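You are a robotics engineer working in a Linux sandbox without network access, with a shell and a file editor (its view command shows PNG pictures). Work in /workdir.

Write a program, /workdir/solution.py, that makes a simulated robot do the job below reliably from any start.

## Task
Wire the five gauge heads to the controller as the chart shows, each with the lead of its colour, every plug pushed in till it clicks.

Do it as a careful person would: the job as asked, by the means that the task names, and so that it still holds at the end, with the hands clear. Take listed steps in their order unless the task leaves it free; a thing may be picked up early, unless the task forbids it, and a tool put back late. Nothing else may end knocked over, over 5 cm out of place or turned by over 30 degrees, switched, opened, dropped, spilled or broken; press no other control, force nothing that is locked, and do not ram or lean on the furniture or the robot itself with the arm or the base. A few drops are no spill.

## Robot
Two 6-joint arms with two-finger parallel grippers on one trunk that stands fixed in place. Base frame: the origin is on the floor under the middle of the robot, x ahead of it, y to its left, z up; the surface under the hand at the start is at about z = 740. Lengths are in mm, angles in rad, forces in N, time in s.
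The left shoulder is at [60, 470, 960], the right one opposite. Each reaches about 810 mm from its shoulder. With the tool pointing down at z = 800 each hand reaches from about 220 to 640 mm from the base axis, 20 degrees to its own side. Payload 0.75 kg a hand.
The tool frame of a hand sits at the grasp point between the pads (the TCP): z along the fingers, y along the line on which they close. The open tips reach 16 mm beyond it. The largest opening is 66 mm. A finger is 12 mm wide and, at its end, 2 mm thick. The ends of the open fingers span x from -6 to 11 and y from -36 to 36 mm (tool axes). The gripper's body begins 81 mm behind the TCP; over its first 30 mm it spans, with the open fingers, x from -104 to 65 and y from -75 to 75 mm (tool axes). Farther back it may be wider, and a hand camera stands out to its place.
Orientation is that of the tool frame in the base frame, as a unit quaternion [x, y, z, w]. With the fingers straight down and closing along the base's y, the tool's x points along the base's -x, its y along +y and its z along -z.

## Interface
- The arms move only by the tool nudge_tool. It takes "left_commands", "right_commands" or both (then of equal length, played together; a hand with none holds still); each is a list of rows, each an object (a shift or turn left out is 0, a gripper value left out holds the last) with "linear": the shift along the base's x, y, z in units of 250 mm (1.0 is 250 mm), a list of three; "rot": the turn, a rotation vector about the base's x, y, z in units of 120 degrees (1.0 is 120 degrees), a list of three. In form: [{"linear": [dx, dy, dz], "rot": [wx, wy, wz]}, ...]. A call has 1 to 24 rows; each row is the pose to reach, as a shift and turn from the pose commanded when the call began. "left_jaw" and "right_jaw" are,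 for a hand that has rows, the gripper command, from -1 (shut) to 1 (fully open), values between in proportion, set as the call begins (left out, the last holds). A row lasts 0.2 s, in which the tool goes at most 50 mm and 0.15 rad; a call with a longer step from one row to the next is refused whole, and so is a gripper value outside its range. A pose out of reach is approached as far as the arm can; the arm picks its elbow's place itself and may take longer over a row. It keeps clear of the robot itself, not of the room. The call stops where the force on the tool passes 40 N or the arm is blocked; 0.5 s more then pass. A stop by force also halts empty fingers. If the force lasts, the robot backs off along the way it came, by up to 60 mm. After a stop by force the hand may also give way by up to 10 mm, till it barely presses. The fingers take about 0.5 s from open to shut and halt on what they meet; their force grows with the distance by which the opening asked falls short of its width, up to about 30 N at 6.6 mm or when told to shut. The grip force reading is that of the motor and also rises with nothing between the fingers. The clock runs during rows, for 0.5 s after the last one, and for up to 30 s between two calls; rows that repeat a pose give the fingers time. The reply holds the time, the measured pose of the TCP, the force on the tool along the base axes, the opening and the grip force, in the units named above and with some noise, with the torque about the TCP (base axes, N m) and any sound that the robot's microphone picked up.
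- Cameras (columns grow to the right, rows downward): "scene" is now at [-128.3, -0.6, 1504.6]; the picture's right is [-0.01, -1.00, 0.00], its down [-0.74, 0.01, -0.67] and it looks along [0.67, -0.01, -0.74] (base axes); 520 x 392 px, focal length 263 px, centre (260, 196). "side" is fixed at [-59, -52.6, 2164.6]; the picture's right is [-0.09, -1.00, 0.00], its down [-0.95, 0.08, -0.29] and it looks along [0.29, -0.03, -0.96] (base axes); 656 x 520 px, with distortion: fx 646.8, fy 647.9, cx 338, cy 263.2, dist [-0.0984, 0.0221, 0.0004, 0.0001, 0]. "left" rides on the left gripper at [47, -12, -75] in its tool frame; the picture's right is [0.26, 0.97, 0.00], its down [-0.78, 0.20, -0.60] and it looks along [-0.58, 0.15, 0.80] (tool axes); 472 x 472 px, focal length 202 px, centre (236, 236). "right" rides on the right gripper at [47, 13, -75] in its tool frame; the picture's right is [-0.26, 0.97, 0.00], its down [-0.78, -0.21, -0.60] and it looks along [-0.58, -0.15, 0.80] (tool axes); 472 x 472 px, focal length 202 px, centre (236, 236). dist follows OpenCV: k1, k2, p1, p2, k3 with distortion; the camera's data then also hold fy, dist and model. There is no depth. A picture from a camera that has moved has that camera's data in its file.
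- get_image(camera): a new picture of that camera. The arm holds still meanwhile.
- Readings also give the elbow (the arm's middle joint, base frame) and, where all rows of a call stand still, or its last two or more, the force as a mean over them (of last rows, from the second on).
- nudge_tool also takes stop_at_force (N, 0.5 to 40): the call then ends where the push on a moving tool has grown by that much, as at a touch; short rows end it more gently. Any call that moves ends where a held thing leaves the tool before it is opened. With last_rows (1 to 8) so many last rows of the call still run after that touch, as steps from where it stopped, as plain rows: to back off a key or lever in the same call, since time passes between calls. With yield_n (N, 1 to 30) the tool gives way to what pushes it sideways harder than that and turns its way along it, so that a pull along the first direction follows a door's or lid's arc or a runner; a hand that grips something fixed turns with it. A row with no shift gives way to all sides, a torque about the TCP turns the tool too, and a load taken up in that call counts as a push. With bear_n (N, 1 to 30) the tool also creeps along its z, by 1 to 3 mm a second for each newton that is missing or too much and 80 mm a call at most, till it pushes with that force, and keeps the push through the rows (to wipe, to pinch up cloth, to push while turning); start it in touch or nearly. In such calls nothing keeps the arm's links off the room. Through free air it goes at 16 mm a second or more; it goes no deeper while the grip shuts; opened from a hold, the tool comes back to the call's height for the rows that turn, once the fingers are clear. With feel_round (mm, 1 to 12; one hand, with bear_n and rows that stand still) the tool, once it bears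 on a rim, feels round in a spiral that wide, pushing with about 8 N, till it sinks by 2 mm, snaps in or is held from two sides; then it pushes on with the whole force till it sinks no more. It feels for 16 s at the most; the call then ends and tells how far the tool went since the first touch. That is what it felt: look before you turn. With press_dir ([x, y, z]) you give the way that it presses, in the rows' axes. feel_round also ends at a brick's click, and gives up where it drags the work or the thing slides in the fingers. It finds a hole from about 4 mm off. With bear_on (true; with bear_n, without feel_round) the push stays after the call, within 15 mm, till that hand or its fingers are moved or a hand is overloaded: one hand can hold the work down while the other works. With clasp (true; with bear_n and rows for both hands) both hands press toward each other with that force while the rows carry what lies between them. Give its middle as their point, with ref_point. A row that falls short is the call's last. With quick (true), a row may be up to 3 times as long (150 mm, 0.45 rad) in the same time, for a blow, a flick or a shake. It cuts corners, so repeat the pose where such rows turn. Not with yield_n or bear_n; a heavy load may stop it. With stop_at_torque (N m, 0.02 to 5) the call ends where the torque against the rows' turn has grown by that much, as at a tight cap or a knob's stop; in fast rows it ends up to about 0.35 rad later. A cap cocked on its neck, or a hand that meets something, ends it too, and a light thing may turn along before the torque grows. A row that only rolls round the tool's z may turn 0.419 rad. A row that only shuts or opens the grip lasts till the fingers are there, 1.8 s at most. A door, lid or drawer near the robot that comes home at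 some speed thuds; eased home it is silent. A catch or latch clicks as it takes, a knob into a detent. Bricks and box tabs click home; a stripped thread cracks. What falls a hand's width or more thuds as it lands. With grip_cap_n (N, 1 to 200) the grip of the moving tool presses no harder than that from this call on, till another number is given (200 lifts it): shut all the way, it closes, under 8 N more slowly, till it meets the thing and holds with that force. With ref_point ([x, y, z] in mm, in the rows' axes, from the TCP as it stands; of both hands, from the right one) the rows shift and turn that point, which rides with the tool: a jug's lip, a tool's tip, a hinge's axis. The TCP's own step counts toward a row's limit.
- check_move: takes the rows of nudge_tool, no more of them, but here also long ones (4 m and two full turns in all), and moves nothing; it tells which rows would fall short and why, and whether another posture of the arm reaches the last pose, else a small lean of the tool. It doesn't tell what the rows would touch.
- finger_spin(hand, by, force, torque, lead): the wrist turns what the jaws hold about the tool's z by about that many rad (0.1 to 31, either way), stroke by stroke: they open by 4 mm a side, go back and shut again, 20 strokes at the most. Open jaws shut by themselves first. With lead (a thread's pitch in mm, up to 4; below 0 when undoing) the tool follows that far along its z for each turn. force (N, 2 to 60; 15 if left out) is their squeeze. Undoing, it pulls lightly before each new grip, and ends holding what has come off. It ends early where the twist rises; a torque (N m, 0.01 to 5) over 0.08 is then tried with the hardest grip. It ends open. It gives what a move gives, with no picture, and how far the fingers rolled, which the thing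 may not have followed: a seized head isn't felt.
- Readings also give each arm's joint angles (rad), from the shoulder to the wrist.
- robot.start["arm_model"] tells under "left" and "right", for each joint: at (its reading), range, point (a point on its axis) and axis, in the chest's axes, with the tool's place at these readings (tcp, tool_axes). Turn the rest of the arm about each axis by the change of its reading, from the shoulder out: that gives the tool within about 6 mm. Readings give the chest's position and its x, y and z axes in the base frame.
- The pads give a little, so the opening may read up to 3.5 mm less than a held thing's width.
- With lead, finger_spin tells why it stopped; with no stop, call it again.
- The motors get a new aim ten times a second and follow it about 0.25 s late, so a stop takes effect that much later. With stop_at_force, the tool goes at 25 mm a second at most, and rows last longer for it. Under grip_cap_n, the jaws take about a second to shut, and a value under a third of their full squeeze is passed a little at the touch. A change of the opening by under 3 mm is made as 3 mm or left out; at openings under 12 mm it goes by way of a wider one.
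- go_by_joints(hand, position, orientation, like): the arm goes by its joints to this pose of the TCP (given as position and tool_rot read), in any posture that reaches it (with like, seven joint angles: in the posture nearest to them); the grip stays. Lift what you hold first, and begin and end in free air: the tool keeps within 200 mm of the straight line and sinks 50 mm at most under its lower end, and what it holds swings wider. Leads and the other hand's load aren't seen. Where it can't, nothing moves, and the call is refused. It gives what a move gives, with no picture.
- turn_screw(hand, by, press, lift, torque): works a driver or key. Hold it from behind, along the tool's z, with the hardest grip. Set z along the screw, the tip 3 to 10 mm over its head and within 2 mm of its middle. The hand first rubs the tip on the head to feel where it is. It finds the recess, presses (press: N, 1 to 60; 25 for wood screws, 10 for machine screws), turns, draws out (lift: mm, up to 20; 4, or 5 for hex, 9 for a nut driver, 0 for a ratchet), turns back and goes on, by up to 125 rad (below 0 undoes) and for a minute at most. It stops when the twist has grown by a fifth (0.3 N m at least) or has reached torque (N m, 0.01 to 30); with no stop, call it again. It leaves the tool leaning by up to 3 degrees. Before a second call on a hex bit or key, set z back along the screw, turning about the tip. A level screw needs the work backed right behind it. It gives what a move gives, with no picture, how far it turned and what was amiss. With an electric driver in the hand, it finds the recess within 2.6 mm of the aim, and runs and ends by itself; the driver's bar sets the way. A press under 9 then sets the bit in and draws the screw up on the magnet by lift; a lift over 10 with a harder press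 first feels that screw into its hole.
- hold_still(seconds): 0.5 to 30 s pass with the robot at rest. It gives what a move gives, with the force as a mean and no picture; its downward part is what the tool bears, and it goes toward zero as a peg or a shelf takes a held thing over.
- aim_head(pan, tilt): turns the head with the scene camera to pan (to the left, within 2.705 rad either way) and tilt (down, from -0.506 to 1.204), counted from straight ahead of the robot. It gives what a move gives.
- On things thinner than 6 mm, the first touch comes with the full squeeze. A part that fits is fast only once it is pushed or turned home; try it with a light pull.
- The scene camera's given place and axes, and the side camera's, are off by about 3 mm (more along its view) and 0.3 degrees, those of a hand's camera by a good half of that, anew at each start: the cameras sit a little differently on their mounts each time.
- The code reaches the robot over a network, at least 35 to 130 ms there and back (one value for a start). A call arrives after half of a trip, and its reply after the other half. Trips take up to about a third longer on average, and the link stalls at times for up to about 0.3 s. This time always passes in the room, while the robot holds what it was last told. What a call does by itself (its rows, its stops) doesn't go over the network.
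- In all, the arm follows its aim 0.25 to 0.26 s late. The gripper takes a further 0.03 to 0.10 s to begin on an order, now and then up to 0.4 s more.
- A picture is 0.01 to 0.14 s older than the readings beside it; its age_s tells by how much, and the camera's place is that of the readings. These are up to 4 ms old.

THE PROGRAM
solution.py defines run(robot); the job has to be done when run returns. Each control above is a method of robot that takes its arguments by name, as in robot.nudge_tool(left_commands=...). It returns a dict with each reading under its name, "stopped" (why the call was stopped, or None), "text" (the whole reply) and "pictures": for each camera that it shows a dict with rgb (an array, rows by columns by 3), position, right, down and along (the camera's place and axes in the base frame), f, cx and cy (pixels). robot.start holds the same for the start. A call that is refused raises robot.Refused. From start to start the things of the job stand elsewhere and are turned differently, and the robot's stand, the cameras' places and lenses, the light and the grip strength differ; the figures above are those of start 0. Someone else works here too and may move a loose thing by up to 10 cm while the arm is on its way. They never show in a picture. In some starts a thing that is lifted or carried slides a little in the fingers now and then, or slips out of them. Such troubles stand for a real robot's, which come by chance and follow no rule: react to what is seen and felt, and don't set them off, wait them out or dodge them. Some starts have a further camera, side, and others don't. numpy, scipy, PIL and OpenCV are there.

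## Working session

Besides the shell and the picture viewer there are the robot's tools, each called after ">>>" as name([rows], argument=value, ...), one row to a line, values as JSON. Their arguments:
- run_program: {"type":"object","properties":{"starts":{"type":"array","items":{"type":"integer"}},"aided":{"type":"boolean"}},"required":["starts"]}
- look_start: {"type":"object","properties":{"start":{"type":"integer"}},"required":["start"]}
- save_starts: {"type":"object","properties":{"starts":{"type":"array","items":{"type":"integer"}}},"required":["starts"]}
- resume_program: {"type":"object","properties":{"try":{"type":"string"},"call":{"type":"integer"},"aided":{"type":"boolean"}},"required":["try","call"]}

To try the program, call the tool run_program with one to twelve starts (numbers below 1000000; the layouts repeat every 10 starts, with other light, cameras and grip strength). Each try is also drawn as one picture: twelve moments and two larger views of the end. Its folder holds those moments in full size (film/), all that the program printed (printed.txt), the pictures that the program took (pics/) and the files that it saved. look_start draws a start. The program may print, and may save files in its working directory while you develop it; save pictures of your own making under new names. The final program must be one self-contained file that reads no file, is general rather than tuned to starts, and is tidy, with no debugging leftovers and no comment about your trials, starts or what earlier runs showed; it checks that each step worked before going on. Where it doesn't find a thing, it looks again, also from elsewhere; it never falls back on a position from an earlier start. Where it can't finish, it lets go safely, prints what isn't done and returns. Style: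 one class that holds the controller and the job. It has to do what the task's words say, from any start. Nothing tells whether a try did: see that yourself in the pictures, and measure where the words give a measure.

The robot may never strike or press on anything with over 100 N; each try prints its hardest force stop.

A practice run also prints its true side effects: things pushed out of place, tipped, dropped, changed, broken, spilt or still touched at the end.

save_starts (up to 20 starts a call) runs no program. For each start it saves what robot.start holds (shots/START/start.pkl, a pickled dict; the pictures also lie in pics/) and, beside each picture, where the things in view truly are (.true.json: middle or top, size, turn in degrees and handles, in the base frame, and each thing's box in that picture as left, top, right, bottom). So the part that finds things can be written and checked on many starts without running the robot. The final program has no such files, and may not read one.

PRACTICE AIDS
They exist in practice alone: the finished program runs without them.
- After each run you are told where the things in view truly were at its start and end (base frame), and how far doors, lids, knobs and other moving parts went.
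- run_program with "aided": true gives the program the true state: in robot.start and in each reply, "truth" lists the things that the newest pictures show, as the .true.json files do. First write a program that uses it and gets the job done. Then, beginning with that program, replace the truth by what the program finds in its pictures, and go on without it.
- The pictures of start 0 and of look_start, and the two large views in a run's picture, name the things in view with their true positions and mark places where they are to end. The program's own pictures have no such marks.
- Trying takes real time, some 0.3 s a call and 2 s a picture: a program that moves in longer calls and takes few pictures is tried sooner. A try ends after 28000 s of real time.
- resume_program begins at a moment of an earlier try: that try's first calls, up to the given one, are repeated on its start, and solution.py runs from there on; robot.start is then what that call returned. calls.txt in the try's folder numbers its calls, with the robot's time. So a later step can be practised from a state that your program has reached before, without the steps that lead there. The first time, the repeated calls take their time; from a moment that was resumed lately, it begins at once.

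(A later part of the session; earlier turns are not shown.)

```bash
cd /workdir; ls runs/013_start102; wc runs/013_start10*/log.txt; grep -v -e survey -e "rig " runs/013_start102/log.txt | cut -c1-230 | head -150
```

```text
calls.txt
dump.pkl
film
film.png
log.txt
pics
printed.txt
solution.py
   219   3895  22819 runs/013_start100/log.txt
   878  14856 102484 runs/013_start101/log.txt
   507   8611  51303 runs/013_start102/log.txt
   217   3864  22365 runs/013_start103/log.txt
   537   9518  56718 runs/013_start104/log.txt
   283   4905  28577 runs/013_start105/log.txt
   318   5644  33176 runs/013_start106/log.txt
   210   3672  21433 runs/013_start107/log.txt
   214   3827  22362 runs/013_start108/log.txt
   580  10188  58982 runs/013_start109/log.txt
  3963  68980 420219 total
[44 t57 r96] RIG True [513. -56.   0.] [517.57 -58.48 795.81  -0.01] sag [ 0.22  0.82 -0.43  0.68]
[44 t57 r96] left [ 0.86  0.03  0.2  -1.69 -1.48  0.99] [-3.22  1.92  0.94] [-0.02 -0.04 -0.02] [-0.44  2.25 -0.05]
[44 t57 r96] right [-2.33 -0.69  0.7   6.9  -0.08  2.72] [ 0.86  0.93 -0.45] [-0.15  0.01  0.01] [ 0.25 -2.18 -0.31]
[47 t62 r104] chart view right [721.   -78.     0.04] [0.93 0.   0.   0.   0.   0.95 0.97 0.94 0.95 0.95]
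[51 t69 r115] chart view left [723.   -81.     0.04] [0.92 0.9  0.84 0.85 0.88 0.95 0.96 0.94 0.94 0.95]
[51 t69 r115] CHART [702.   -73.     0.06] {'red': ('A', 'CH2'), 'blue': ('B', 'CH4'), 'yellow': ('C', 'CH1'), 'green': ('D', 'CH5'), 'white': ('E', 'CH3')}
[75 t99 r166]   option yellow CH1 [ 475. -388.  747.] -86 roll 0 right move tilt 10 lean 0 along 4 high 0 flip 0 cost 7.0 room 16.5
[75 t99 r166]   option yellow C [431. 158. 747.] 95 roll 0 left direct tilt 35 lean -7 along 4 high 0 flip 0 cost 2.7 room 14.2
[75 t99 r166] PLAN yellow C
[79 t108 r179] close True q0.93 [432.7 159.6 748.4] [94.6 -0.8 -0.7] truth [(array([429.2, 155.4, 747. ]), 95.0, 90, [740.0, 754.0])]
[82 t112 r183] grip left 0 -> 14.9 at [431.3 154.5 761. ] F [-14.7, 16.8, 7.1]
[85 t115 r192] held q0.95 tip [ 3.6  0.7 -1. ] tilt 34.4 yaxis [-0.01  1.    0.  ] w 14.9
[89 t121 r211] held q0.88 tip [ 4.3  0.7 -1.2] tilt 34.7 yaxis [ 0.    1.   -0.01] w 14.9
[93 t125 r221] held q0.96 tip [ 4.7  0.8 -1.6] tilt 34.9 yaxis [ 0.    1.   -0.02] w 14.9
[112 t143 r262] CLICKED [0.  0.5] -5.6 -4.1(-0.1,0.8) | -1.3(0.5,0.1) -0.5(-0.1,0.6) 0.9(-0.4,0.6) 1.4(-0.5,0.6) 4.1 4.9 5.5 6.0 8.6 10.5! 10.6 10.5
[113 t145 r265] grip left 27 -> 26.7 at [498.3 112.3 808.4] F [-4.7, 4.9, -0.1]
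[118 t152 r277]   option yellow CH1 [ 472. -349.  747.] -74 roll 0 right move tilt 0 lean 7 along 4 high 0 flip 0 cost 9.6 room 13.3
[118 t152 r277] PLAN yellow CH1
[128 t167 r297] close True q0.98 [ 473.4 -351.6  749.8] [-73.4  -2.1   0.8] truth [(array([ 473.2, -351.5,  747. ]), -73.0, 90, [740.0, 754.0])]
[133 t173 r305] grip right 0 -> 15.1 at [ 472.  -356.7  759.6] F [-5.7, -1.2, 3.3]
[136 t176 r313] held q0.94 tip [ 4.2 -0.8 -7.4] tilt -1.7 yaxis [ 0.01  1.   -0.05] w 14.9
[136 t176 r313] PLACE [ 387. -110.  747.] [-75.   0.   0.] 0.4s
[140 t183 r337] grip right 30 -> 30.0 at [ 387.3 -113.9  759.4] F [-6.8, -8.1, 5.6]
[144 t190 r351]   option yellow CH1 [ 377. -154.  747.] -150 roll 0 right move tilt 10 lean 0 along 4 high 0 flip 0 cost 8.2 room 57.6
[144 t190 r351] PLAN yellow CH1
[155 t208 r379] close True q0.98 [ 378.6 -155.1  754.3] [-150.3    0.2  121.2] truth [(array([ 378.3, -155.7,  751. ]), 209.0, 91, [740.0, 762.0])]
[156 t209 r382]   option yellow CH1 [ 379. -155.  749.] -150 roll -59 right move tilt 10 lean 7 along 4 high 0 flip 0 cost 16.6 room 61.6
[160 t213 r387] close True q1.00 [ 378.5 -155.   754.8] [-150.1    0.9  -59.5] truth [(array([ 378.3, -155.7,  751. ]), 209.0, 91, [740.0, 762.0])]
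[163 t217 r392] grip right 0 -> 13.0 at [ 375.6 -155.6  761.5] F [-3.6, -4.7, 3.0]
[164 t219 r399] PLACE None 2.1s
[168 t226 r416] grip right 30 -> 30.0 at [ 372.8 -149.   765.5] F [-4.1, -7.8, 5.8]
[173 t236 r430]   option yellow CH1 [ 374. -158.  747.] -154 roll 0 right move tilt 10 lean 0 along 4 high 0 flip 0 cost 7.0 room 59.3
[173 t236 r430] PLAN yellow CH1
[184 t253 r452] close True q1.00 [ 376.  -158.5  754.4] [-154.2    1.4  121. ] truth [(array([ 375.3, -159.9,  751. ]), 206.0, 90, [741.0, 762.0])]
[185 t255 r454]   option yellow CH1 [ 376. -159.  749.] -154 roll -59 right move tilt 10 lean 7 along 4 high 0 flip 0 cost 16.6 room 62.9
[189 t259 r459] close True q1.00 [ 376.3 -158.5  754.9] [-153.9    1.8  -59.2] truth [(array([ 375.3, -159.9,  751. ]), 206.0, 90, [741.0, 762.0])]
[198 t271 r475] grip right 0 -> 13.0 at [ 374.7 -158.3  761.8] F [-3.5, -3.4, 4.1]
[199 t273 r483] PLACE None 2.0s
[203 t280 r500] grip right 30 -> 30.0 at [ 373.6 -149.4  765.6] F [-0.4, -1.9, 3.2]
[208 t290 r514]   option yellow CH1 [ 374. -160.  747.] -158 roll 0 right move tilt 10 lean 0 along 4 high 0 flip 0 cost 7.0 room 59.3
[208 t290 r514] PLAN yellow CH1
[219 t307 r540] close True q0.99 [ 375.5 -160.9  754.2] [-158.1    1.3  120.8] truth [(array([ 375.4, -162. ,  751. ]), 202.0, 90, [741.0, 762.0])]
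[220 t309 r542]   option yellow CH1 [ 376. -161.  749.] -158 roll -59 right move tilt 10 lean 7 along 4 high 0 flip 0 cost 16.6 room 62.3
[224 t313 r547] close True q0.99 [ 375.5 -160.5  754.6] [-158.     0.6  121.3] truth [(array([ 375.4, -162. ,  751. ]), 202.0, 90, [741.0, 762.0])]
[228 t318 r554] grip right 0 -> 12.7 at [ 373.1 -159.4  762. ] F [8.3, 9.6, 6.5]
[229 t319 r561] PLACE None 2.0s
[234 t328 r584] grip right 30 -> 29.7 at [ 371.5 -150.2  766.4] F [-0.1, -2.3, -6.5]
[239 t338 r597]   option yellow CH1 [ 374. -160.  747.] -163 roll 0 right move tilt 10 lean 0 along 4 high 0 flip 0 cost 7.0 room 59.7
[239 t338 r597] PLAN yellow CH1
[250 t355 r621] close True q0.99 [ 375.4 -161.3  754.5] [-162.8    1.1  -60.4] truth [(array([ 375.5, -162.2,  751. ]), 197.0, 91, [740.0, 762.0])]
[251 t357 r624]   option yellow CH1 [ 375. -161.  749.] -163 roll -60 right move tilt 10 lean 7 along 4 high 0 flip 0 cost 16.6 room 61.7
[255 t360 r630] close True q0.99 [ 375.2 -161.2  754.1] [-162.4    0.5  -59.9] truth [(array([ 375.5, -162.2,  751. ]), 197.0, 91, [740.0, 762.0])]
[261 t368 r639] grip right 0 -> 12.7 at [ 374.1 -159.1  763.3] F [0.0, -2.5, -1.1]
[262 t370 r646] PLACE None 1.9s
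[266 t377 r664] grip right 30 -> 29.7 at [ 371.7 -153.7  765.9] F [-8.1, -13.1, 4.9]
[271 t386 r676]   option yellow CH1 [ 373. -164.  747.] -166 roll 0 right move tilt 10 lean 0 along 4 high 0 flip 0 cost 7.0 room 61.1
[271 t386 r676] PLAN yellow CH1
[282 t404 r701] close True q1.00 [ 374.1 -165.   754.1] [-166.     1.5  -59.6] truth [(array([ 374.5, -166.4,  751. ]), 194.0, 91, [741.0, 762.0])]
[283 t405 r704]   option yellow CH1 [ 374. -165.  749.] -166 roll -60 right move tilt 10 lean 7 along 4 high 0 flip 0 cost 16.6 room 62.7
[287 t409 r709] close True q1.00 [ 374.1 -164.7  754.5] [-165.6    1.4  -59.8] truth [(array([ 374.5, -166.4,  751. ]), 194.0, 91, [741.0, 762.0])]
[291 t415 r717] grip right 0 -> 13.0 at [ 373.  -163.1  763.2] F [11.0, 12.9, -1.1]
[292 t416 r723] PLACE [387.  55. 747.] [-75.   0.   0.] 1.6s
[297 t431 r767] grip right 30 -> 29.4 at [380.7  51.9 767.1] F [1.3, 7.4, 4.7]
[301 t438 r779]   option yellow CH1 [381.  70. 747.] -72 roll 0 left direct tilt 35 lean 0 along 4 high 0 flip 0 cost 0.0 room 43.1
[301 t438 r779] PLAN yellow CH1
[306 t447 r791] close True q0.78 [385.8  55.7 750.6] [-76.2  -8.8  13.7] truth [(array([381.4,  60.5, 755. ]), -76.0, 91, [745.0, 765.0])]
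[313 t457 r814] grip left 0 -> 13.0 at [385.4  59.8 759.8] F [-6.0, 5.5, 7.0]
[314 t459 r822] PLACE [303. 460. 747.] [-75.   0.   0.] 0.5s
[318 t468 r845] grip left 30 -> 29.7 at [309.4 466.7 766.1] F [-0.5, 2.4, 6.8]
[322 t474 r855]   option yellow CH1 [298. 454. 747.] -28 roll 0 left direct tilt 21 lean 0 along -3 high 0 flip 0 cost 3.1 room 17.0
[322 t474 r855] PLAN yellow CH1
[326 t480 r862] close True q1.00 [298.6 453.6 756.2] [-27.7  17.1  59.6] truth [(array([298.5, 448.9, 754. ]), 125.0, 73, [736.0, 772.0])]
[327 t482 r864]   option yellow CH1 [299. 454. 751.] -28 roll 60 left move tilt 10 lean -7 along 10 high 0 flip 0 cost 17.8 room 49.7
[331 t486 r870] close True q1.00 [298.5 453.9 757.2] [-27.7  18.   60.1] truth [(array([298.5, 448.9, 754. ]), 125.0, 73, [736.0, 772.0])]
[338 t495 r880] grip left 0 -> 13.0 at [304.5 451.2 764.5] F [2.5, 1.0, 4.2]
[339 t497 r886] PLACE [351. 490. 747.] [-30.   0.   0.] 0.8s
[343 t503 r901] grip left 30 -> 29.2 at [356.9 497.8 765.9] F [3.0, 1.5, 7.2]
[347 t509 r911]   option yellow CH1 [349. 490. 747.] -25 roll 0 left direct tilt 28 lean 0 along -3 high 0 flip 0 cost 2.2 room 59.5
[347 t509 r911] PLAN yellow CH1
[351 t516 r918] close True q1.00 [347.9 488.2 756.4] [-21.8  17.3  60.1] truth [(array([347.7, 485. , 754. ]), 131.0, 73, [736.0, 772.0])]
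[352 t517 r920]   option yellow CH1 [348. 488. 751.] -22 roll 60 left move tilt 10 lean -7 along 10 high 0 flip 0 cost 17.8 room 97.3
[356 t522 r925] close True q1.00 [347.8 488.6 757.7] [-21.9  18.2  60. ] truth [(array([347.7, 485. , 754. ]), 131.0, 73, [736.0, 772.0])]
[360 t528 r932] grip left 0 -> 12.7 at [354.2 487.9 765.9] F [3.2, 0.8, 5.6]
[361 t529 r936] PLACE [363. 490. 747.] [-30.   0.   0.] 0.9s
[365 t535 r951] grip left 30 -> 29.7 at [369.6 498.5 766. ] F [-7.2, -5.2, 6.2]
[366 t537 r953] SEATED 1 C
[373 t545 r965]   option green D [ 368. -281.  747.] -79 roll 0 right direct tilt 28 lean 0 along 4 high 0 flip 0 cost 0.1 room 77.7
[373 t545 r966]   option green CH5 [355. 258. 747.] 91 roll 0 left move tilt 10 lean 0 along -9 high 0 flip 0 cost 11.8 room 88.0
[373 t545 r966] PLAN green D
[378 t555 r978] close True q0.98 [ 370.2 -285.7  748.3] [-79.8  -0.9   1. ] truth [(array([ 369.5, -286.4,  747. ]), -80.0, 90, [740.0, 754.0])]
[381 t559 r984] grip right 0 -> 14.9 at [ 370.6 -281.8  759.8] F [-10.1, -8.7, 5.8]
[384 t562 r994] held q0.81 tip [ 2.3 -0.  -3.1] tilt 25.5 yaxis [-0.    1.   -0.01] w 14.9
[388 t568 r1013] held q0.93 tip [ 3.5 -0.5 -3.8] tilt 26.1 yaxis [-0.01  1.   -0.02] w 14.9
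[391 t570 r1020] held q0.93 tip [ 3.9 -0.5 -4. ] tilt 26.7 yaxis [-0.  1. -0.] w 14.9
[410 t587 r1074] CLICKED [0.  0.5] -7.8 -5.7 | -2.0(-0.7,0.5) -0.3(-0.3,0.5) 0.2(0.2,0.5) 1.3(0.1,0.7) 3.0 4.5 4.9 5.6 6.2 8.8 10.3! 10.5 10.5
[411 t588 r1077] grip right 27 -> 26.7 at [ 499.4 -228.5  807.7] F [0.4, 0.6, 0.1]
[416 t596 r1087]   option green CH5 [355. 241. 747.] 85 roll 0 left move tilt 10 lean 0 along 4 high 0 flip 0 cost 8.0 room 88.7
[416 t596 r1087] PLAN green CH5
[426 t611 r1107] close True q0.98 [356.5 240.9 748.1] [84.7 -1.4  0.1] truth [(array([351.8, 237.4, 747. ]), 85.0, 90, [740.0, 754.0])]
[432 t620 r1124] grip left 0 -> 14.9 at [357.  242.7 760.6] F [2.1, -2.4, 3.8]
[435 t622 r1133] held q0.81 tip [ 4.   0.9 -3.8] tilt 9.5 yaxis [-0.02  1.    0.  ] w 14.9
[435 t622 r1134] PLACE [375. 100. 747.] [90.  0.  0.] 0.4s
[439 t629 r1152] grip left 30 -> 30.0 at [374.2 101.1 761. ] F [1.6, -2.1, -0.5]
[443 t635 r1163]   option green CH5 [385. 132. 747.] 69 roll 0 right direct tilt 35 lean 0 along 4 high 0 flip 0 cost 1.0 room 49.0
[443 t635 r1163] PLAN green CH5
[448 t647 r1175] close True q0.91 [384.6 133.  748.7] [69.6  1.2  0.6] truth [(array([382.1, 129.6, 747. ]), 70.0, 89, [740.0, 755.0])]
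[453 t653 r1183] grip right 0 -> 14.9 at [382.2 127.4 759.4] F [-11.9, -23.8, 5.9]
[456 t656 r1192] held q0.94 tip [-0.1  0.3 -0.5] tilt 33.9 yaxis [0. 1. 0.] w 14.9
[460 t662 r1209] held q0.91 tip [ 2.  -0.2 -1.4] tilt 34.5 yaxis [-0.    1.   -0.01] w 14.9
[463 t665 r1216] held q0.87 tip [ 2.3 -0.2 -1.6] tilt 34.5 yaxis [ 0.    1.   -0.02] w 14.9
[481 t681 r1253] CLICKED [0.  0.5] -8.1 -6.4 | -2.5(-0.2,0.7) -0.1(0.3,0.4) 0.5(0.2,0.3) 2.3 4.5 5.5 5.7 6.2 6.8 10.8! 11.1 11.0
[482 t682 r1255] grip right 27 -> 26.7 at [ 496.  -142.2  808.2] F [-1.5, -2.2, -2.8]
[483 t684 r1257] SEATED 3 C D CH5
[492 t697 r1273]   option red CH2 [ 350. -407.  747.] -88 roll 0 right direct tilt 35 lean 0 along 4 high 0 flip 0 cost 0.0 room 94.1
[492 t697 r1274]   option red A [338. 138. 747.] 96 roll 0 left direct tilt 28 lean 0 along 4 high 0 flip 0 cost 0.0 room 59.4
[492 t697 r1274] PLAN red A
[496 t706 r1283] close True q0.93 [340.6 139.8 746.8] [96.9 -0.7 -0.2] truth [(array([336.3, 135.4, 747. ]), 97.0, 90, [740.0, 754.0])]
[501 t712 r1290] grip left 0 -> 14.9 at [341.3 135.5 759.3] F [-7.0, 10.1, 3.3]
[504 t714 r1300] held q0.95 tip [ 2.1  0.5 -1.5] tilt 25.8 yaxis [-0.    1.    0.03] w 14.9
[508 t721 r1320] held q0.98 tip [ 3.8  0.9 -2.7] tilt 27.4 yaxis [0.   1.   0.03] w 14.9
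[511 t723 r1326] held q0.98 tip [ 3.9  1.  -2.8] tilt 27.6 yaxis [0.   1.   0.03] w 14.9
[531 t742 r1364] CLICKED [0.  0.5] -5.5 -4.7(0.0,0.6) | -0.7(0.1,0.8) 0.2(-0.3,0.4) 1.3(-0.5,0.2) 1.4(-0.6,0.2) 3.3 4.9 5.3 5.8 6.3 8.8 10.9! 11.0 10.9
[532 t744 r1367] grip left 27 -> 26.7 at [500.9 251.5 807.4] F [-2.4, 1.0, -1.9]
[537 t750 r1376]   option red CH2 [ 317. -208.  747.] -88 roll 0 right direct tilt 35 lean 0 along 4 high 0 flip 0 cost 0.0 room 60.9
[537 t750 r1376] PLAN red CH2
[541 t758 r1384] close True q0.97 [ 318.2 -210.6  748.6] [-88.3   2.9   1. ] truth [(array([ 316.9, -212.4,  748. ]), -88.0, 87, [739.0, 756.0])]
[545 t763 r1395] grip right 0 -> 14.9 at [ 317.5 -205.2  758.8] F [-2.7, -5.6, 3.2]
[548 t766 r1406] held q0.95 tip [ 2.4  0.1 -2.4] tilt 38.2 yaxis [-0.01  1.   -0.01] w 14.9
[552 t772 r1427] held q0.97 tip [ 3.  -0.1 -2.5] tilt 37.8 yaxis [-0.02  1.   -0.03] w 14.9
[555 t774 r1435] held q0.75 tip [ 4.  -0.3 -3. ] tilt 38.3 yaxis [-0.02  1.   -0.02] w 14.9
[576 t793 r1483] CLICKED [0.  0.5] -4.8(0.8,0.5) -4.0(0.1,0.2) | -0.9(-0.3,0.1) -0.3(-0.1,-0.0) 0.8(-0.0,0.1) 1.2(-0.0,0.1) 3.0 4.0 4.6 5.4 5.9 6.2 10.3! 10.6 10.5
[577 t794 r1485] grip right 27 -> 26.7 at [497.1 -15.9 805.8] F [3.9, 8.7, -0.8]
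[578 t796 r1487] SEATED 5 C D CH5 A CH2
[585 t806 r1503]   option white E [ 289. -407.  747.] -90 roll 0 right direct tilt 21 lean 0 along 4 high 0 flip 0 cost 0.0 room 35.5
[585 t806 r1503]   option white CH3 [289. 139. 747.] 86 roll 0 right direct tilt 35 lean 0 along 4 high 0 flip 0 cost 0.0 room 30.8
[585 t806 r1503] PLAN white E
[590 t818 r1519] close True q1.00 [ 291.2 -408.2  748.6] [-90.2  -0.6   0.9] truth [(array([ 291. , -409.4,  747. ]), -90.0, 90, [740.0, 754.0])]
[593 t822 r1525] grip right 0 -> 14.9 at [ 291.3 -406.6  759.9] F [3.9, 1.8, 5.7]
[596 t825 r1534] held q0.93 tip [ 4.  -0.4 -3.9] tilt 20.3 yaxis [0.02 1.   0.01] w 14.9
[600 t831 r1551] held q0.94 tip [ 4.2 -0.6 -4. ] tilt 20.3 yaxis [ 0.01  1.   -0.01] w 14.9
[603 t833 r1558] held q0.99 tip [ 3.7 -0.5 -3.6] tilt 19.4 yaxis [ 0.01  1.   -0.02] w 14.9
[621 t850 r1596] CLICKED [0.  0.5] -8.6 -6.4 | -2.1(0.4,0.9) 0.0(-0.1,1.6) 1.4(-0.1,1.6) 2.1 4.8 5.6 5.7 6.7 6.9 9.4! 10.8 10.6
[622 t851 r1599] grip right 27 -> 26.7 at [ 500.2 -298.7  808.6] F [-2.7, -1.7, 0.0]
[627 t858 r1611]   option white CH3 [288. 141. 747.] 86 roll 0 right direct tilt 35 lean 0 along 4 high 0 flip 0 cost 0.0 room 30.1
[627 t858 r1611] PLAN white CH3
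[632 t870 r1626] close True q0.69 [287.8 139.1 752.6] [ 89.3 -10.6  -4.7] truth [(array([286.9, 136.4, 747. ]), 87.0, 90, [740.0, 754.0])]
[635 t874 r1632] grip right 0 -> 14.9 at [288.7 134.3 762.3] F [-6.5, -13.9, 6.3]
[638 t877 r1640] held q0.60 tip [ 0.3 -0.6  0.3] tilt 30.6 yaxis [0.01 1.   0.01] w 14.9
[642 t883 r1656] held q0.86 tip [ 3.6 -0.9 -1. ] tilt 28.6 yaxis [0.04 1.   0.03] w 14.9
[645 t885 r1662] held q1.00 tip [ 3.8 -0.5  0.4] tilt 34.3 yaxis [0. 1. 0.] w 14.9
```

```bash
cd /workdir; for s in 101 104 109; do echo == $s; grep -v -e survey -e "rig " -e CLICKED -e "chart view" runs/013_start$s/log.txt | grep -e PLAN -e close -e PLACE -e "grip [a-z]* 0" -e STOP -e MISSED -e FAILED -e SEATED | cut -c1-170 | head -70; done
```

```text
== 101
[31 t39 r57] TRAVEL FAILED right [ 457.9 -216.5  830. ] [-150.   35.  180.] None
[73 t98 r149] PLAN yellow C
[77 t106 r160] close True q0.97 [445.7 125.5 748.2] [99.1 -0.9  1.4] truth [(array([445.4, 128.4, 747. ]), 99.0, 90, [740.0, 754.0])]
[82 t113 r173] grip left 0 -> 15.5 at [442.  122.7 765.2] F [2.8, -2.0, -0.4]
[89 t122 r200] PLACE [399. 160. 747.] [90.  0.  0.] 0.5s
[101 t142 r238] PLAN yellow C
[105 t150 r249] close True q0.86 [399.1 162.8 747.2] [85.9 -1.4 -1.5] truth [(array([397.9, 164.4, 747. ]), 87.0, 90, [740.0, 754.0])]
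[108 t154 r253] grip left 0 -> 14.8 at [398.7 157.6 759.5] F [2.7, -4.5, 5.3]
[145 t192 r339] PLAN yellow CH1
[155 t208 r360] close True q0.82 [ 512.  -342.   746.9] [-64.3  -0.7  -0.6] truth [(array([ 514.8, -337.7,  747. ]), -63.0, 90, [740.0, 754.0])]
[160 t214 r369] grip right 0 -> 15.0 at [ 511.2 -353.1  766.3] F [1.8, 0.2, -0.6]
[163 t217 r377] PLACE [327. -65. 747.] [-60.   0.   0.] 0.4s
[184 t251 r440] PLAN yellow CH1
[189 t262 r454] close True q1.00 [350.4 -87.5 751. ] [-12.5   2.4  90.2] truth [(array([357.5, -86.2, 748. ]), 198.0, 90, [740.0, 756.0])]
[195 t273 r468] close True q1.00 [351.8 -86.5 748.4] [-12.8   1.7 -90.5] truth [(array([357.5, -86.2, 748. ]), 198.0, 90, [740.0, 756.0])]
[200 t279 r475] close True q1.00 [351.7 -86.6 748.7] [-12.8   1.  -90.3] truth [(array([357.5, -86.2, 748. ]), 198.0, 90, [740.0, 756.0])]
[205 t285 r482] grip right 0 -> 12.9 at [353.3 -86.9 761.1] F [6.3, 9.1, -0.6]
[206 t286 r489] PLACE [ 315. -140.  747.] [-45.   0.   0.] 0.6s
[214 t298 r516] PLAN yellow CH1
[219 t310 r530] close True q0.94 [ 313.1 -144.3  755.5] [-36.2   2.6  89.8] truth [(array([ 316.3, -146.9,  752. ]), 48.0, 91, [744.0, 761.0])]
[225 t321 r546] close True q0.99 [ 314.2 -144.5  752. ] [-36.8  -0.7  90.2] truth [(array([ 316.3, -146.9,  752. ]), 48.0, 91, [744.0, 761.0])]
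[230 t326 r554] close True q0.98 [ 314.2 -144.3  751.8] [-36.5  -0.4  90.6] truth [(array([ 316.3, -146.9,  752. ]), 48.0, 91, [744.0, 761.0])]
[233 t330 r563] grip right 0 -> 13.2 at [ 320.  -149.1  761.7] F [1.1, 1.0, 9.0]
[234 t332 r571] PLACE [327. -65. 747.] [0. 0. 0.] 1.2s
[242 t346 r605] PLAN yellow CH1
[247 t357 r617] close True q0.99 [325. -65. 753.] [  8.    2.5 -75.7] truth [(array([331.6, -62.6, 749. ]), 188.0, 90, [740.0, 759.0])]
[253 t369 r632] close True q1.00 [326.1 -63.3 750. ] [  7.5   0.4 -75.3] truth [(array([331.6, -62.6, 749. ]), 188.0, 90, [740.0, 759.0])]
[258 t375 r638] grip right 0 -> 12.9 at [327.  -62.6 759.8] F [5.7, 8.5, 0.1]
[259 t377 r643] PLACE [327. -35. 747.] [0. 0. 0.] 0.6s
[267 t390 r673] PLAN yellow CH1
[272 t400 r684] close True q0.97 [324.5 -35.5 752.1] [  7.4   1.6 -79.1] truth [(array([331.6, -33.6, 749. ]), 188.0, 90, [740.0, 758.0])]
[278 t412 r697] close True q1.00 [325.9 -33.6 749.6] [  7.1   1.3 -79.3] truth [(array([331.6, -33.6, 749. ]), 188.0, 90, [740.0, 758.0])]
[281 t416 r703] grip right 0 -> 13.2 at [327.1 -33.9 759.9] F [-1.1, -0.4, 5.9]
[282 t418 r707] PLACE [315.  -5. 747.] [15.  0.  0.] 0.6s
[292 t433 r737] PLAN yellow CH1
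[297 t443 r748] close True q0.97 [311.6  -6.7 752.9] [ 18.8   1.5 -71.6] truth [(array([317.5,  -3.2, 750. ]), 199.0, 90, [740.0, 760.0])]
[302 t449 r756] close True q0.85 [313.1  -6.  752.4] [18.6 -0.5  9.6] truth [(array([317.5,  -3.2, 750. ]), 199.0, 90, [740.0, 760.0])]
[307 t455 r764] close True q0.97 [311.3  -7.1 753.1] [ 19.4   2.  -71.3] truth [(array([317.5,  -3.2, 750. ]), 199.0, 90, [740.0, 760.0])]
[312 t464 r776] PLAN yellow CH1
[317 t474 r786] close True q0.96 [311.3  -6.8 753.1] [ 18.7   2.1 -71.9] truth [(array([317.5,  -3.2, 750. ]), 199.0, 90, [740.0, 760.0])]
[322 t480 r795] close True q0.94 [312.6  -6.1 753.3] [ 19.    2.7 -71.2] truth [(array([317.5,  -3.2, 750. ]), 199.0, 90, [740.0, 760.0])]
[326 t486 r802] grip left 0 -> 12.9 at [320.   -2.2 761. ] F [-6.2, 9.4, 5.8]
[327 t488 r808] PLACE [351. 475. 747.] [30.  0.  0.] 1.5s
[361 t539 r893] PLAN yellow CH1
[365 t546 r902] close True q0.99 [359.7 450.6 754.6] [ 67.7   5.9 -52. ] truth [(array([358.8, 459.5, 752. ]), 253.0, 86, [739.0, 764.0])]
[370 t553 r911] close True q0.99 [360.5 453.6 753.6] [ 67.5   5.4 -51.9] truth [(array([358.8, 459.5, 752. ]), 253.0, 86, [739.0, 764.0])]
[373 t557 r916] grip left 0 -> 13.2 at [365.2 458.5 763.5] F [3.4, -1.3, 5.2]
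[374 t559 r920] PLACE [375. 490. 747.] [75.  0.  0.] 0.5s
[379 t566 r938] SEATED 1 C
[386 t574 r952] PLAN red A
[390 t583 r962] close True q0.87 [350.5 114.9 746.6] [103.2  -2.7   1.8] truth [(array([350.6, 115.5, 747. ]), 104.0, 90, [740.0, 754.0])]
[394 t588 r967] grip left 0 -> 14.8 at [350.9 112.4 758.8] F [-1.9, 3.2, 6.0]
[430 t625 r1062] PLAN red CH2
[434 t632 r1071] close True q0.98 [ 398.  -228.6  746.5] [-82.    0.1   0.5] truth [(array([ 400.6, -227.4,  747. ]), -82.0, 90, [740.0, 754.0])]
[440 t639 r1079] grip right 0 -> 15.0 at [ 398.  -222.6  758.9] F [-2.7, -4.2, 3.7]
[473 t672 r1153] SEATED 3 C A CH2
[481 t680 r1166] PLAN green D
[485 t688 r1174] close True q0.97 [ 356.2 -270.5  746.5] [-86.5  -0.2   0.5] truth [(array([ 358.8, -269.4,  747. ]), -86.0, 90, [740.0, 754.0])]
[490 t695 r1180] grip right 0 -> 14.8 at [ 355.5 -267.9  759.4] F [7.5, 9.8, -1.4]
[620 t876 r1463] PLAN green CH5
[630 t893 r1489] close True q0.68 [396.3 226.5 747.3] [69.5 -2.4  0.1] truth [(array([395.1, 227.6, 747. ]), 70.0, 90, [740.0, 754.0])]
[637 t902 r1524] STOP stopped in row 1 (left hand): the force on the tool passed its limit at 53 N (the readings [array([401., 227., 770.]), array([ 290., -501.,  867.])]
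[638 t903 r1527] grip left 0 -> 19.9 at [400.3 226.8 770.5] F [-4.5, 5.0, 1.2]
[643 t910 r1544] PLAN green CH5
[653 t925 r1565] close True q0.79 [401.8 237.5 747. ] [77.2 -2.1  0. ] truth [(array([400.5, 238.5, 747. ]), 78.0, 90, [740.0, 754.0])]
[658 t931 r1585] grip left 0 -> 15.1 at [402.3 237.8 760.8] F [10.9, -7.6, -2.4]
[661 t934 r1597] PLACE [303. 145. 747.] [75.  0.  0.] 0.4s
[682 t963 r1665] PLAN green CH5
[686 t971 r1675] close True q0.73 [305.5 160.1 745.5] [95.3 -1.  -0.1] truth [(array([304.3, 158.4, 747. ]), 96.0, 90, [740.0, 754.0])]
[690 t977 r1691] grip right 0 -> 14.8 at [306.1 154.4 758.8] F [-4.0, -7.1, 5.2]
== 104
[80 t109 r167] PLAN green D
[84 t117 r177] close True q0.98 [ 477.3 -236.9  748.9] [-82.6  -0.7   0.6] truth [(array([ 473.7, -241.4,  747. ]), -83.0, 90, [740.0, 754.0])]
[90 t125 r185] grip right 0 -> 15.1 at [ 477.1 -232.3  762.5] F [0.2, 0.4, -0.7]
[125 t160 r268] PLAN green CH5
[135 t175 r289] close True q0.93 [412.5 244.6 747.6] [85.1 -2.6  1.3] truth [(array([412.8, 239.4, 747. ]), 85.0, 90, [740.0, 754.0])]
[140 t181 r296] grip left 0 -> 14.8 at [412.1 245.8 760.5] F [12.8, -9.7, -1.5]
[143 t184 r304] PLACE [315. 130. 747.] [75.  0.  0.] 0.3s
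[164 t211 r355] PLAN green CH5
[168 t219 r364] close True q0.80 [314.5 138.1 746.4] [87.7 -1.2 -1.3] truth [(array([313.9, 132.4, 747. ]), 87.0, 90, [740.0, 754.0])]
[171 t222 r369] grip right 0 -> 14.8 at [314.1 133.9 759.1] F [-7.9, -17.2, 7.1]
[203 t254 r446] SEATED 2 D CH5
[212 t266 r464] PLAN yellow C
[216 t274 r474] close True q0.97 [395.1 148.3 745.6] [95.4 -2.5 -0.2] truth [(array([394.2, 141.4, 747. ]), 95.0, 90, [740.0, 754.0])]
[222 t281 r483] grip left 0 -> 14.8 at [394.9 143.  758.5] F [1.2, -2.9, -0.1]
[257 t317 r563] PLAN yellow CH1
[267 t332 r582] close True q0.96 [ 378.7 -357.6  747.9] [-83.5  -2.5   0.7] truth [(array([ 374.7, -360.4,  747. ]), -84.0, 90, [740.0, 754.0])]
[273 t339 r591] grip right 0 -> 14.8 at [ 378.7 -358.1  759.8] F [6.3, 3.6, -2.7]
[276 t342 r600] PLACE [315. -80. 747.] [-90.   0.   0.] 0.4s
[300 t373 r672] PLAN yellow CH1
[304 t383 r682] close True q0.95 [ 305.2 -108.6  753.5] [-139.     5.3  -35.1] truth [(array([ 302.9, -112.2,  752. ]), 224.0, 85, [739.0, 764.0])]
[310 t394 r695] close True q0.76 [ 306.9 -106.1  747.7] [-140.4    8.6    5.3] truth [(array([ 302.9, -112.2,  752. ]), 224.0, 85, [739.0, 764.0])]
[316 t406 r710] close True q0.99 [ 305.7 -108.   754.2] [-138.9    5.5  -35.9] truth [(array([ 302.9, -112.2,  752. ]), 224.0, 85, [739.0, 764.0])]
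[321 t417 r725] PLAN yellow CH1
[326 t428 r737] close True q1.00 [ 305.4 -108.6  753.6] [-139.     5.7  -35.7] truth [(array([ 302.9, -112.2,  752. ]), 224.0, 85, [739.0, 764.0])]
[332 t440 r750] close True q0.72 [ 307.2 -105.9  747.2] [-140.     6.9    5. ] truth [(array([ 302.9, -112.2,  752. ]), 224.0, 85, [739.0, 764.0])]
[338 t451 r765] close True q1.00 [ 305.5 -108.3  754.3] [-138.8    5.5  -36.1] truth [(array([ 302.9, -112.2,  752. ]), 224.0, 85, [739.0, 764.0])]
[343 t462 r778] PLAN yellow CH1
[348 t473 r791] close True q0.93 [ 305.6 -108.7  753.9] [-139.     5.6  -35.3] truth [(array([ 302.9, -112.2,  752. ]), 224.0, 85, [739.0, 764.0])]
[354 t484 r804] close True q0.71 [ 307.5 -105.5  747.6] [-140.5    8.4    6.5] truth [(array([ 302.9, -112.2,  752. ]), 224.0, 85, [739.0, 764.0])]
[360 t496 r817] close True q0.99 [ 305.6 -108.3  753.7] [-138.9    5.5  -35.4] truth [(array([ 302.9, -112.2,  752. ]), 224.0, 85, [739.0, 764.0])]
[365 t507 r831] PLAN yellow CH1
[370 t518 r843] close True q0.99 [ 305.5 -108.4  753.9] [-138.9    5.6  -36. ] truth [(array([ 302.9, -112.2,  752. ]), 224.0, 85, [739.0, 764.0])]
[376 t529 r853] close True q0.73 [ 307.6 -105.7  747.4] [-140.     7.7    4.6] truth [(array([ 302.9, -112.2,  752. ]), 224.0, 85, [739.0, 764.0])]
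[382 t541 r867] close True q0.98 [ 305.6 -108.3  753.8] [-139.     5.3  -35.3] truth [(array([ 302.9, -112.2,  752. ]), 224.0, 85, [739.0, 764.0])]
[387 t552 r881] PLAN yellow CH1
[398 t570 r903] close True q0.91 [ 304.9 -109.5  754.2] [-139.3    6.5  -36.3] truth [(array([ 302.9, -112.2,  752. ]), 224.0, 85, [739.0, 764.0])]
[404 t581 r916] close True q0.72 [ 307.8 -105.1  746.8] [-140.4    8.3    5. ] truth [(array([ 302.9, -112.2,  752. ]), 224.0, 85, [739.0, 764.0])]
[410 t592 r931] close True q0.91 [ 304.8 -109.1  754.2] [-139.1    6.1  -35.7] truth [(array([ 302.9, -112.2,  752. ]), 224.0, 85, [739.0, 764.0])]
[415 t603 r945] PLAN yellow CH1
[426 t621 r969] close True q0.90 [ 304.9 -109.5  754.1] [-139.4    6.6  -36.8] truth [(array([ 302.9, -112.2,  752. ]), 224.0, 85, [739.0, 764.0])]
[432 t632 r982] close True q0.72 [ 308.1 -105.2  747.2] [-138.7    4.6    4.8] truth [(array([ 302.9, -112.2,  752. ]), 224.0, 85, [739.0, 764.0])]
[438 t643 r995] close True q0.97 [ 305.9 -108.4  754.2] [-138.9    5.6  -35.4] truth [(array([ 302.9, -112.2,  752. ]), 224.0, 85, [739.0, 764.0])]
[443 t654 r1010] PLAN yellow CH1
[454 t672 r1033] close True q1.00 [ 305.2 -109.2  753.9] [-139.3    5.7  -35.9] truth [(array([ 302.9, -112.2,  752. ]), 224.0, 85, [739.0, 764.0])]
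[460 t683 r1047] close True q0.88 [ 305.3 -108.8  750.1] [-141.4    9.4   35.8] truth [(array([ 302.9, -112.2,  752. ]), 224.0, 85, [739.0, 764.0])]
[467 t696 r1063] close True q0.97 [ 304.9 -108.7  752.6] [-139.5    4.3  -34.9] truth [(array([ 302.9, -112.2,  752. ]), 224.0, 85, [739.0, 764.0])]
[473 t708 r1079] PLAN yellow CH1
[478 t719 r1091] close True q0.99 [ 305.3 -108.7  753.7] [-138.9    5.4  -35.4] truth [(array([ 302.9, -112.2,  752. ]), 224.0, 85, [739.0, 764.0])]
[484 t731 r1104] close True q0.82 [ 306.4 -107.1  748. ] [-141.     9.9    2.3] truth [(array([ 302.9, -112.2,  752. ]), 224.0, 85, [739.0, 764.0])]
[490 t742 r1117] close True q0.99 [ 305.4 -108.3  753.9] [-138.8    5.5  -35.9] truth [(array([ 302.9, -112.2,  752. ]), 224.0, 85, [739.0, 764.0])]
[491 t744 r1119] SEATED 3 D CH5 C
[500 t759 r1139] PLAN red A
[504 t767 r1148] close True q0.96 [343.9 294.8 748.2] [87.3  2.3 -0.5] truth [(array([344.8, 290.4, 747. ]), 86.0, 90, [740.0, 754.0])]
[508 t772 r1153] grip left 0 -> 14.8 at [345.3 291.5 760.6] F [7.9, -9.2, -2.8]
[542 t808 r1250] PLAN red CH2
[546 t816 r1258] close True q0.88 [ 271.5 -200.3  746.6] [-81.   -2.4   0.7] truth [(array([ 268.6, -202.4,  747. ]), -82.0, 90, [740.0, 754.0])]
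[552 t823 r1274] grip right 0 -> 14.8 at [ 272.9 -193.7  765.4] F [0.1, 0.9, -0.9]
[555 t826 r1283] PLACE [ 327. -155.  747.] [-75.   0.   0.] 0.4s
[563 t837 r1307] PLAN red CH2
[567 t845 r1316] close True q0.90 [ 327.8 -156.9  750.6] [-77.5  11.    0.6] truth [(array([ 324.5, -160.5,  749. ]), -78.0, 79, [738.0, 761.0])]
[573 t852 r1324] grip right 0 -> 14.8 at [ 327.  -151.5  761.3] F [2.8, 5.6, -0.6]
[603 t881 r1397] SEATED 5 D CH5 C A CH2
[612 t895 r1418] PLAN blue B
[616 t903 r1427] close True q0.93 [281.3 147.8 747.9] [69.2 -1.2  1.2] truth [(array([280.1, 143.6, 747. ]), 69.0, 90, [740.0, 754.0])]
[622 t910 r1441] grip left 0 -> 14.8 at [281.8 145.4 759.7] F [-4.9, 7.6, 9.4]
[659 t948 r1547] PLAN blue CH4
[663 t956 r1557] close True q0.93 [ 232.2 -241.1  748.9] [-96.5   0.8   0.5] truth [(array([ 227.3, -244.4,  747. ]), 264.0, 90, [740.0, 754.0])]
[669 t962 r1571] grip right 0 -> 15.5 at [ 238.4 -236.8  765.8] F [2.9, 9.9, 31.1]
[693 t987 r1645] MISSED [0.  0.5] -7.6 -6.5 | -2.8(-0.9,-0.3) -0.6(0.8,0.2) 0.0(0.5,-0.0) 0.1(0.5,-0.2) 0.2(0.7,-0.3) 0.1(0.3,-0.1)
[723 t1015 r1714] SEATED 7 D CH5 C A CH2 B CH4
== 109
[12 t15 r24] TRAVEL FAILED left [455.1 241.  830. ] [ 150.   35. -180.] None
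[73 t99 r156] PLAN yellow C
[77 t107 r167] close True q1.00 [446.  380.  747.7] [94.2 -0.9  0.5] truth [(array([451.2, 375.4, 747. ]), 94.0, 90, [740.0, 754.0])]
[83 t115 r176] grip left 0 -> 14.7 at [441.4 376.1 761.3] F [-0.6, 0.9, 3.5]
[121 t154 r269] PLAN yellow CH1
[131 t169 r287] close True q1.00 [ 500.4 -187.3  747. ] [-80.1   0.1  -0.3] truth [(array([ 502.5, -189.4,  747. ]), -80.0, 90, [740.0, 754.0])]
[134 t173 r292] grip right 0 -> 17.1 at [ 492.1 -186.9  763.7] F [-8.5, -8.8, 7.3]
[137 t176 r299] PLACE [ 315. -155.  747.] [-75.   0.   0.] 0.4s
[155 t203 r347] PLAN yellow CH1
[160 t214 r361] close True q1.00 [ 313.9 -155.   746.3] [-73.7   0.4  -0.2] truth [(array([ 317.3, -157.5,  747. ]), -74.0, 90, [740.0, 754.0])]
[166 t223 r373] grip left 0 -> 14.7 at [ 313.3 -150.2  758.8] F [-4.4, 8.9, 3.7]
[196 t253 r444] SEATED 2 C CH1
[203 t263 r458] PLAN green D
[207 t271 r469] close True q0.96 [ 366.6 -197.9  746.1] [-88.5  -0.2  -0. ] truth [(array([ 369. , -199.4,  747. ]), -89.0, 90, [740.0, 754.0])]
[210 t275 r474] grip right 0 -> 14.7 at [ 366.6 -192.6  759.5] F [-2.9, -4.5, 5.8]
[246 t312 r557] PLAN green CH5
[256 t328 r576] close True q0.90 [352.5 342.4 746.7] [89.1 -2.8 -1.1] truth [(array([357. , 338.4, 747. ]), 89.0, 90, [740.0, 754.0])]
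[260 t332 r583] grip left 0 -> 15.0 at [352.9 343.2 762.9] F [-2.0, 3.1, 3.4]
[263 t335 r594] PLACE [291.  85. 747.] [90.  0.  0.] 0.3s
[287 t366 r665] PLAN green CH5
[292 t378 r679] close True q0.91 [247.9  85.9 749.8] [121.7   0.  -53.4] truth [(array([252.4,  83.8, 751. ]), 122.0, 90, [740.0, 761.0])]
[298 t391 r697] close True q0.93 [248.2  87.9 749.4] [121.8  -1.8 -52.8] truth [(array([252.4,  83.8, 751. ]), 122.0, 90, [740.0, 761.0])]
[304 t398 r708] grip left 0 -> 12.9 at [249.9  92.  759.6] F [9.2, -12.0, -1.2]
[305 t400 r714] PLACE [267. 145. 747.] [105.   0.   0.] 0.2s
[313 t412 r747] PLAN green CH5
[318 t424 r757] close True q0.95 [245.3 176.9 750. ] [ 87.5   0.2 -47.5] truth [(array([249.9, 174.4, 751. ]), 87.0, 90, [740.0, 761.0])]
[324 t436 r772] close True q0.95 [245.9 178.2 749.8] [ 86.5  -1.4 -50.3] truth [(array([249.9, 174.4, 751. ]), 87.0, 90, [740.0, 761.0])]
[327 t440 r777] grip left 0 -> 12.9 at [251.3 178.8 765.9] F [-3.2, 7.2, 8.0]
[328 t442 r782] PLACE [279. 160. 747.] [90.  0.  0.] 0.3s
[336 t454 r808] PLAN green CH5
[341 t465 r823] close True q0.93 [256.9 189.3 750.3] [ 81.6  -0.1 -50.1] truth [(array([261.6, 186.4, 751. ]), 81.0, 90, [740.0, 761.0])]
[347 t478 r835] close True q0.97 [257.6 190.8 750.6] [ 82.    1.1 -49.8] truth [(array([261.6, 186.4, 751. ]), 81.0, 90, [740.0, 761.0])]
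[353 t485 r843] grip left 0 -> 12.9 at [260.  190.8 760.1] F [2.7, -3.3, 5.3]
[354 t487 r849] PLACE [279. 160. 747.] [90.  0.  0.] 0.4s
[362 t499 r880] PLAN green CH5
[367 t511 r892] close True q0.95 [255.9 187.6 750.4] [ 84.3   0.3 -51.1] truth [(array([260.7, 184.4, 751. ]), 84.0, 90, [740.0, 761.0])]
[373 t523 r905] close True q0.96 [256.6 189.4 750.6] [ 84.7   0.9 -51.1] truth [(array([260.7, 184.4, 751. ]), 84.0, 90, [740.0, 761.0])]
[378 t529 r914] grip left 0 -> 12.9 at [260.2 190.7 761.5] F [2.8, -4.8, -2.1]
[379 t531 r920] PLACE [279. 160. 747.] [90.  0.  0.] 0.4s
[387 t543 r951] PLAN green CH5
[392 t555 r963] close True q0.97 [255.7 186.7 750.2] [ 85.5   0.2 -51.9] truth [(array([259.8, 183.4, 751. ]), 85.0, 90, [740.0, 761.0])]
[398 t567 r978] close True q0.98 [256.3 188.4 750.3] [ 86.    1.1 -51.8] truth [(array([259.8, 183.4, 751. ]), 85.0, 90, [740.0, 761.0])]
[404 t574 r987] grip left 0 -> 12.9 at [259.3 190.1 763.7] F [4.4, -6.3, 0.3]
[405 t576 r992] PLACE [279. 160. 747.] [90.  0.  0.] 0.4s
[413 t588 r1023] PLAN green CH5
[418 t600 r1036] close True q0.98 [257.3 188.4 750.6] [ 84.3   0.4 -52.6] truth [(array([261.7, 185.4, 751. ]), 84.0, 90, [740.0, 761.0])]
[424 t612 r1050] close True q0.97 [258.  190.4 750.4] [ 84.7   0.5 -52.1] truth [(array([261.7, 185.4, 751. ]), 84.0, 90, [740.0, 761.0])]
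[427 t616 r1055] grip left 0 -> 12.9 at [259.7 192.  761.1] F [3.1, -3.6, 3.8]
[428 t618 r1060] PLACE [279. 160. 747.] [90.  0.  0.] 0.4s
[436 t630 r1090] PLAN green CH5
[441 t642 r1102] close True q0.94 [256.4 185.8 750.1] [ 86.7   0.4 -53.8] truth [(array([260.8, 183.4, 751. ]), 86.0, 90, [740.0, 761.0])]
[447 t654 r1118] close True q0.94 [257.2 187.3 750.2] [ 87.1   1.3 -53.3] truth [(array([260.8, 183.4, 751. ]), 86.0, 90, [740.0, 761.0])]
[451 t660 r1124] grip left 0 -> 12.9 at [260.9 189.2 761.7] F [4.2, -5.9, -0.3]
[452 t661 r1130] PLACE [279. 160. 747.] [90.  0.  0.] 0.4s
[460 t674 r1161] PLAN green CH5
[465 t685 r1172] close True q0.98 [257.5 186.6 750.5] [ 85.8   0.9 -52.7] truth [(array([261.8, 184.4, 751. ]), 85.0, 90, [740.0, 761.0])]
[471 t697 r1186] close True q0.96 [258.  188.6 750.2] [ 86.1   0.7 -52.4] truth [(array([261.8, 184.4, 751. ]), 85.0, 90, [740.0, 761.0])]
[474 t701 r1191] grip left 0 -> 12.9 at [260.3 189.8 762.1] F [3.4, -3.9, 4.1]
[475 t703 r1196] PLACE [279. 160. 747.] [90.  0.  0.] 0.4s
[480 t710 r1219] SEATED 3 C CH1 D
[489 t724 r1239] PLAN red A
[493 t732 r1247] close True q1.00 [340.2 437.9 747.4] [87.3  2.  -0.6] truth [(array([344.9, 434.4, 747. ]), 87.0, 90, [740.0, 754.0])]
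[496 t736 r1253] grip left 0 -> 15.0 at [342.5 435.7 760.5] F [-5.4, 3.3, 5.7]
[533 t774 r1329] PLAN red CH2
[538 t784 r1339] close True q1.00 [ 329.5 -103.1  745.4] [-89.4   0.2  -0.4] truth [(array([ 333. , -104.4,  747. ]), -90.0, 90, [740.0, 754.0])]
[544 t792 r1348] grip left 0 -> 14.7 at [330.2 -98.2 759.4] F [-8.6, 10.5, 5.0]
[575 t823 r1432] SEATED 5 C CH1 D A CH2
[584 t836 r1454] PLAN white E
[588 t845 r1463] close True q0.68 [ 284.1 -125.3  747.3] [-79.9   3.   -9.1] truth [(array([ 287.5, -123.4,  747. ]), -80.0, 90, [740.0, 754.0])]
[591 t850 r1468] grip right 0 -> 14.7 at [ 284.5 -120.5  760.4] F [-3.8, -9.7, 4.9]
```

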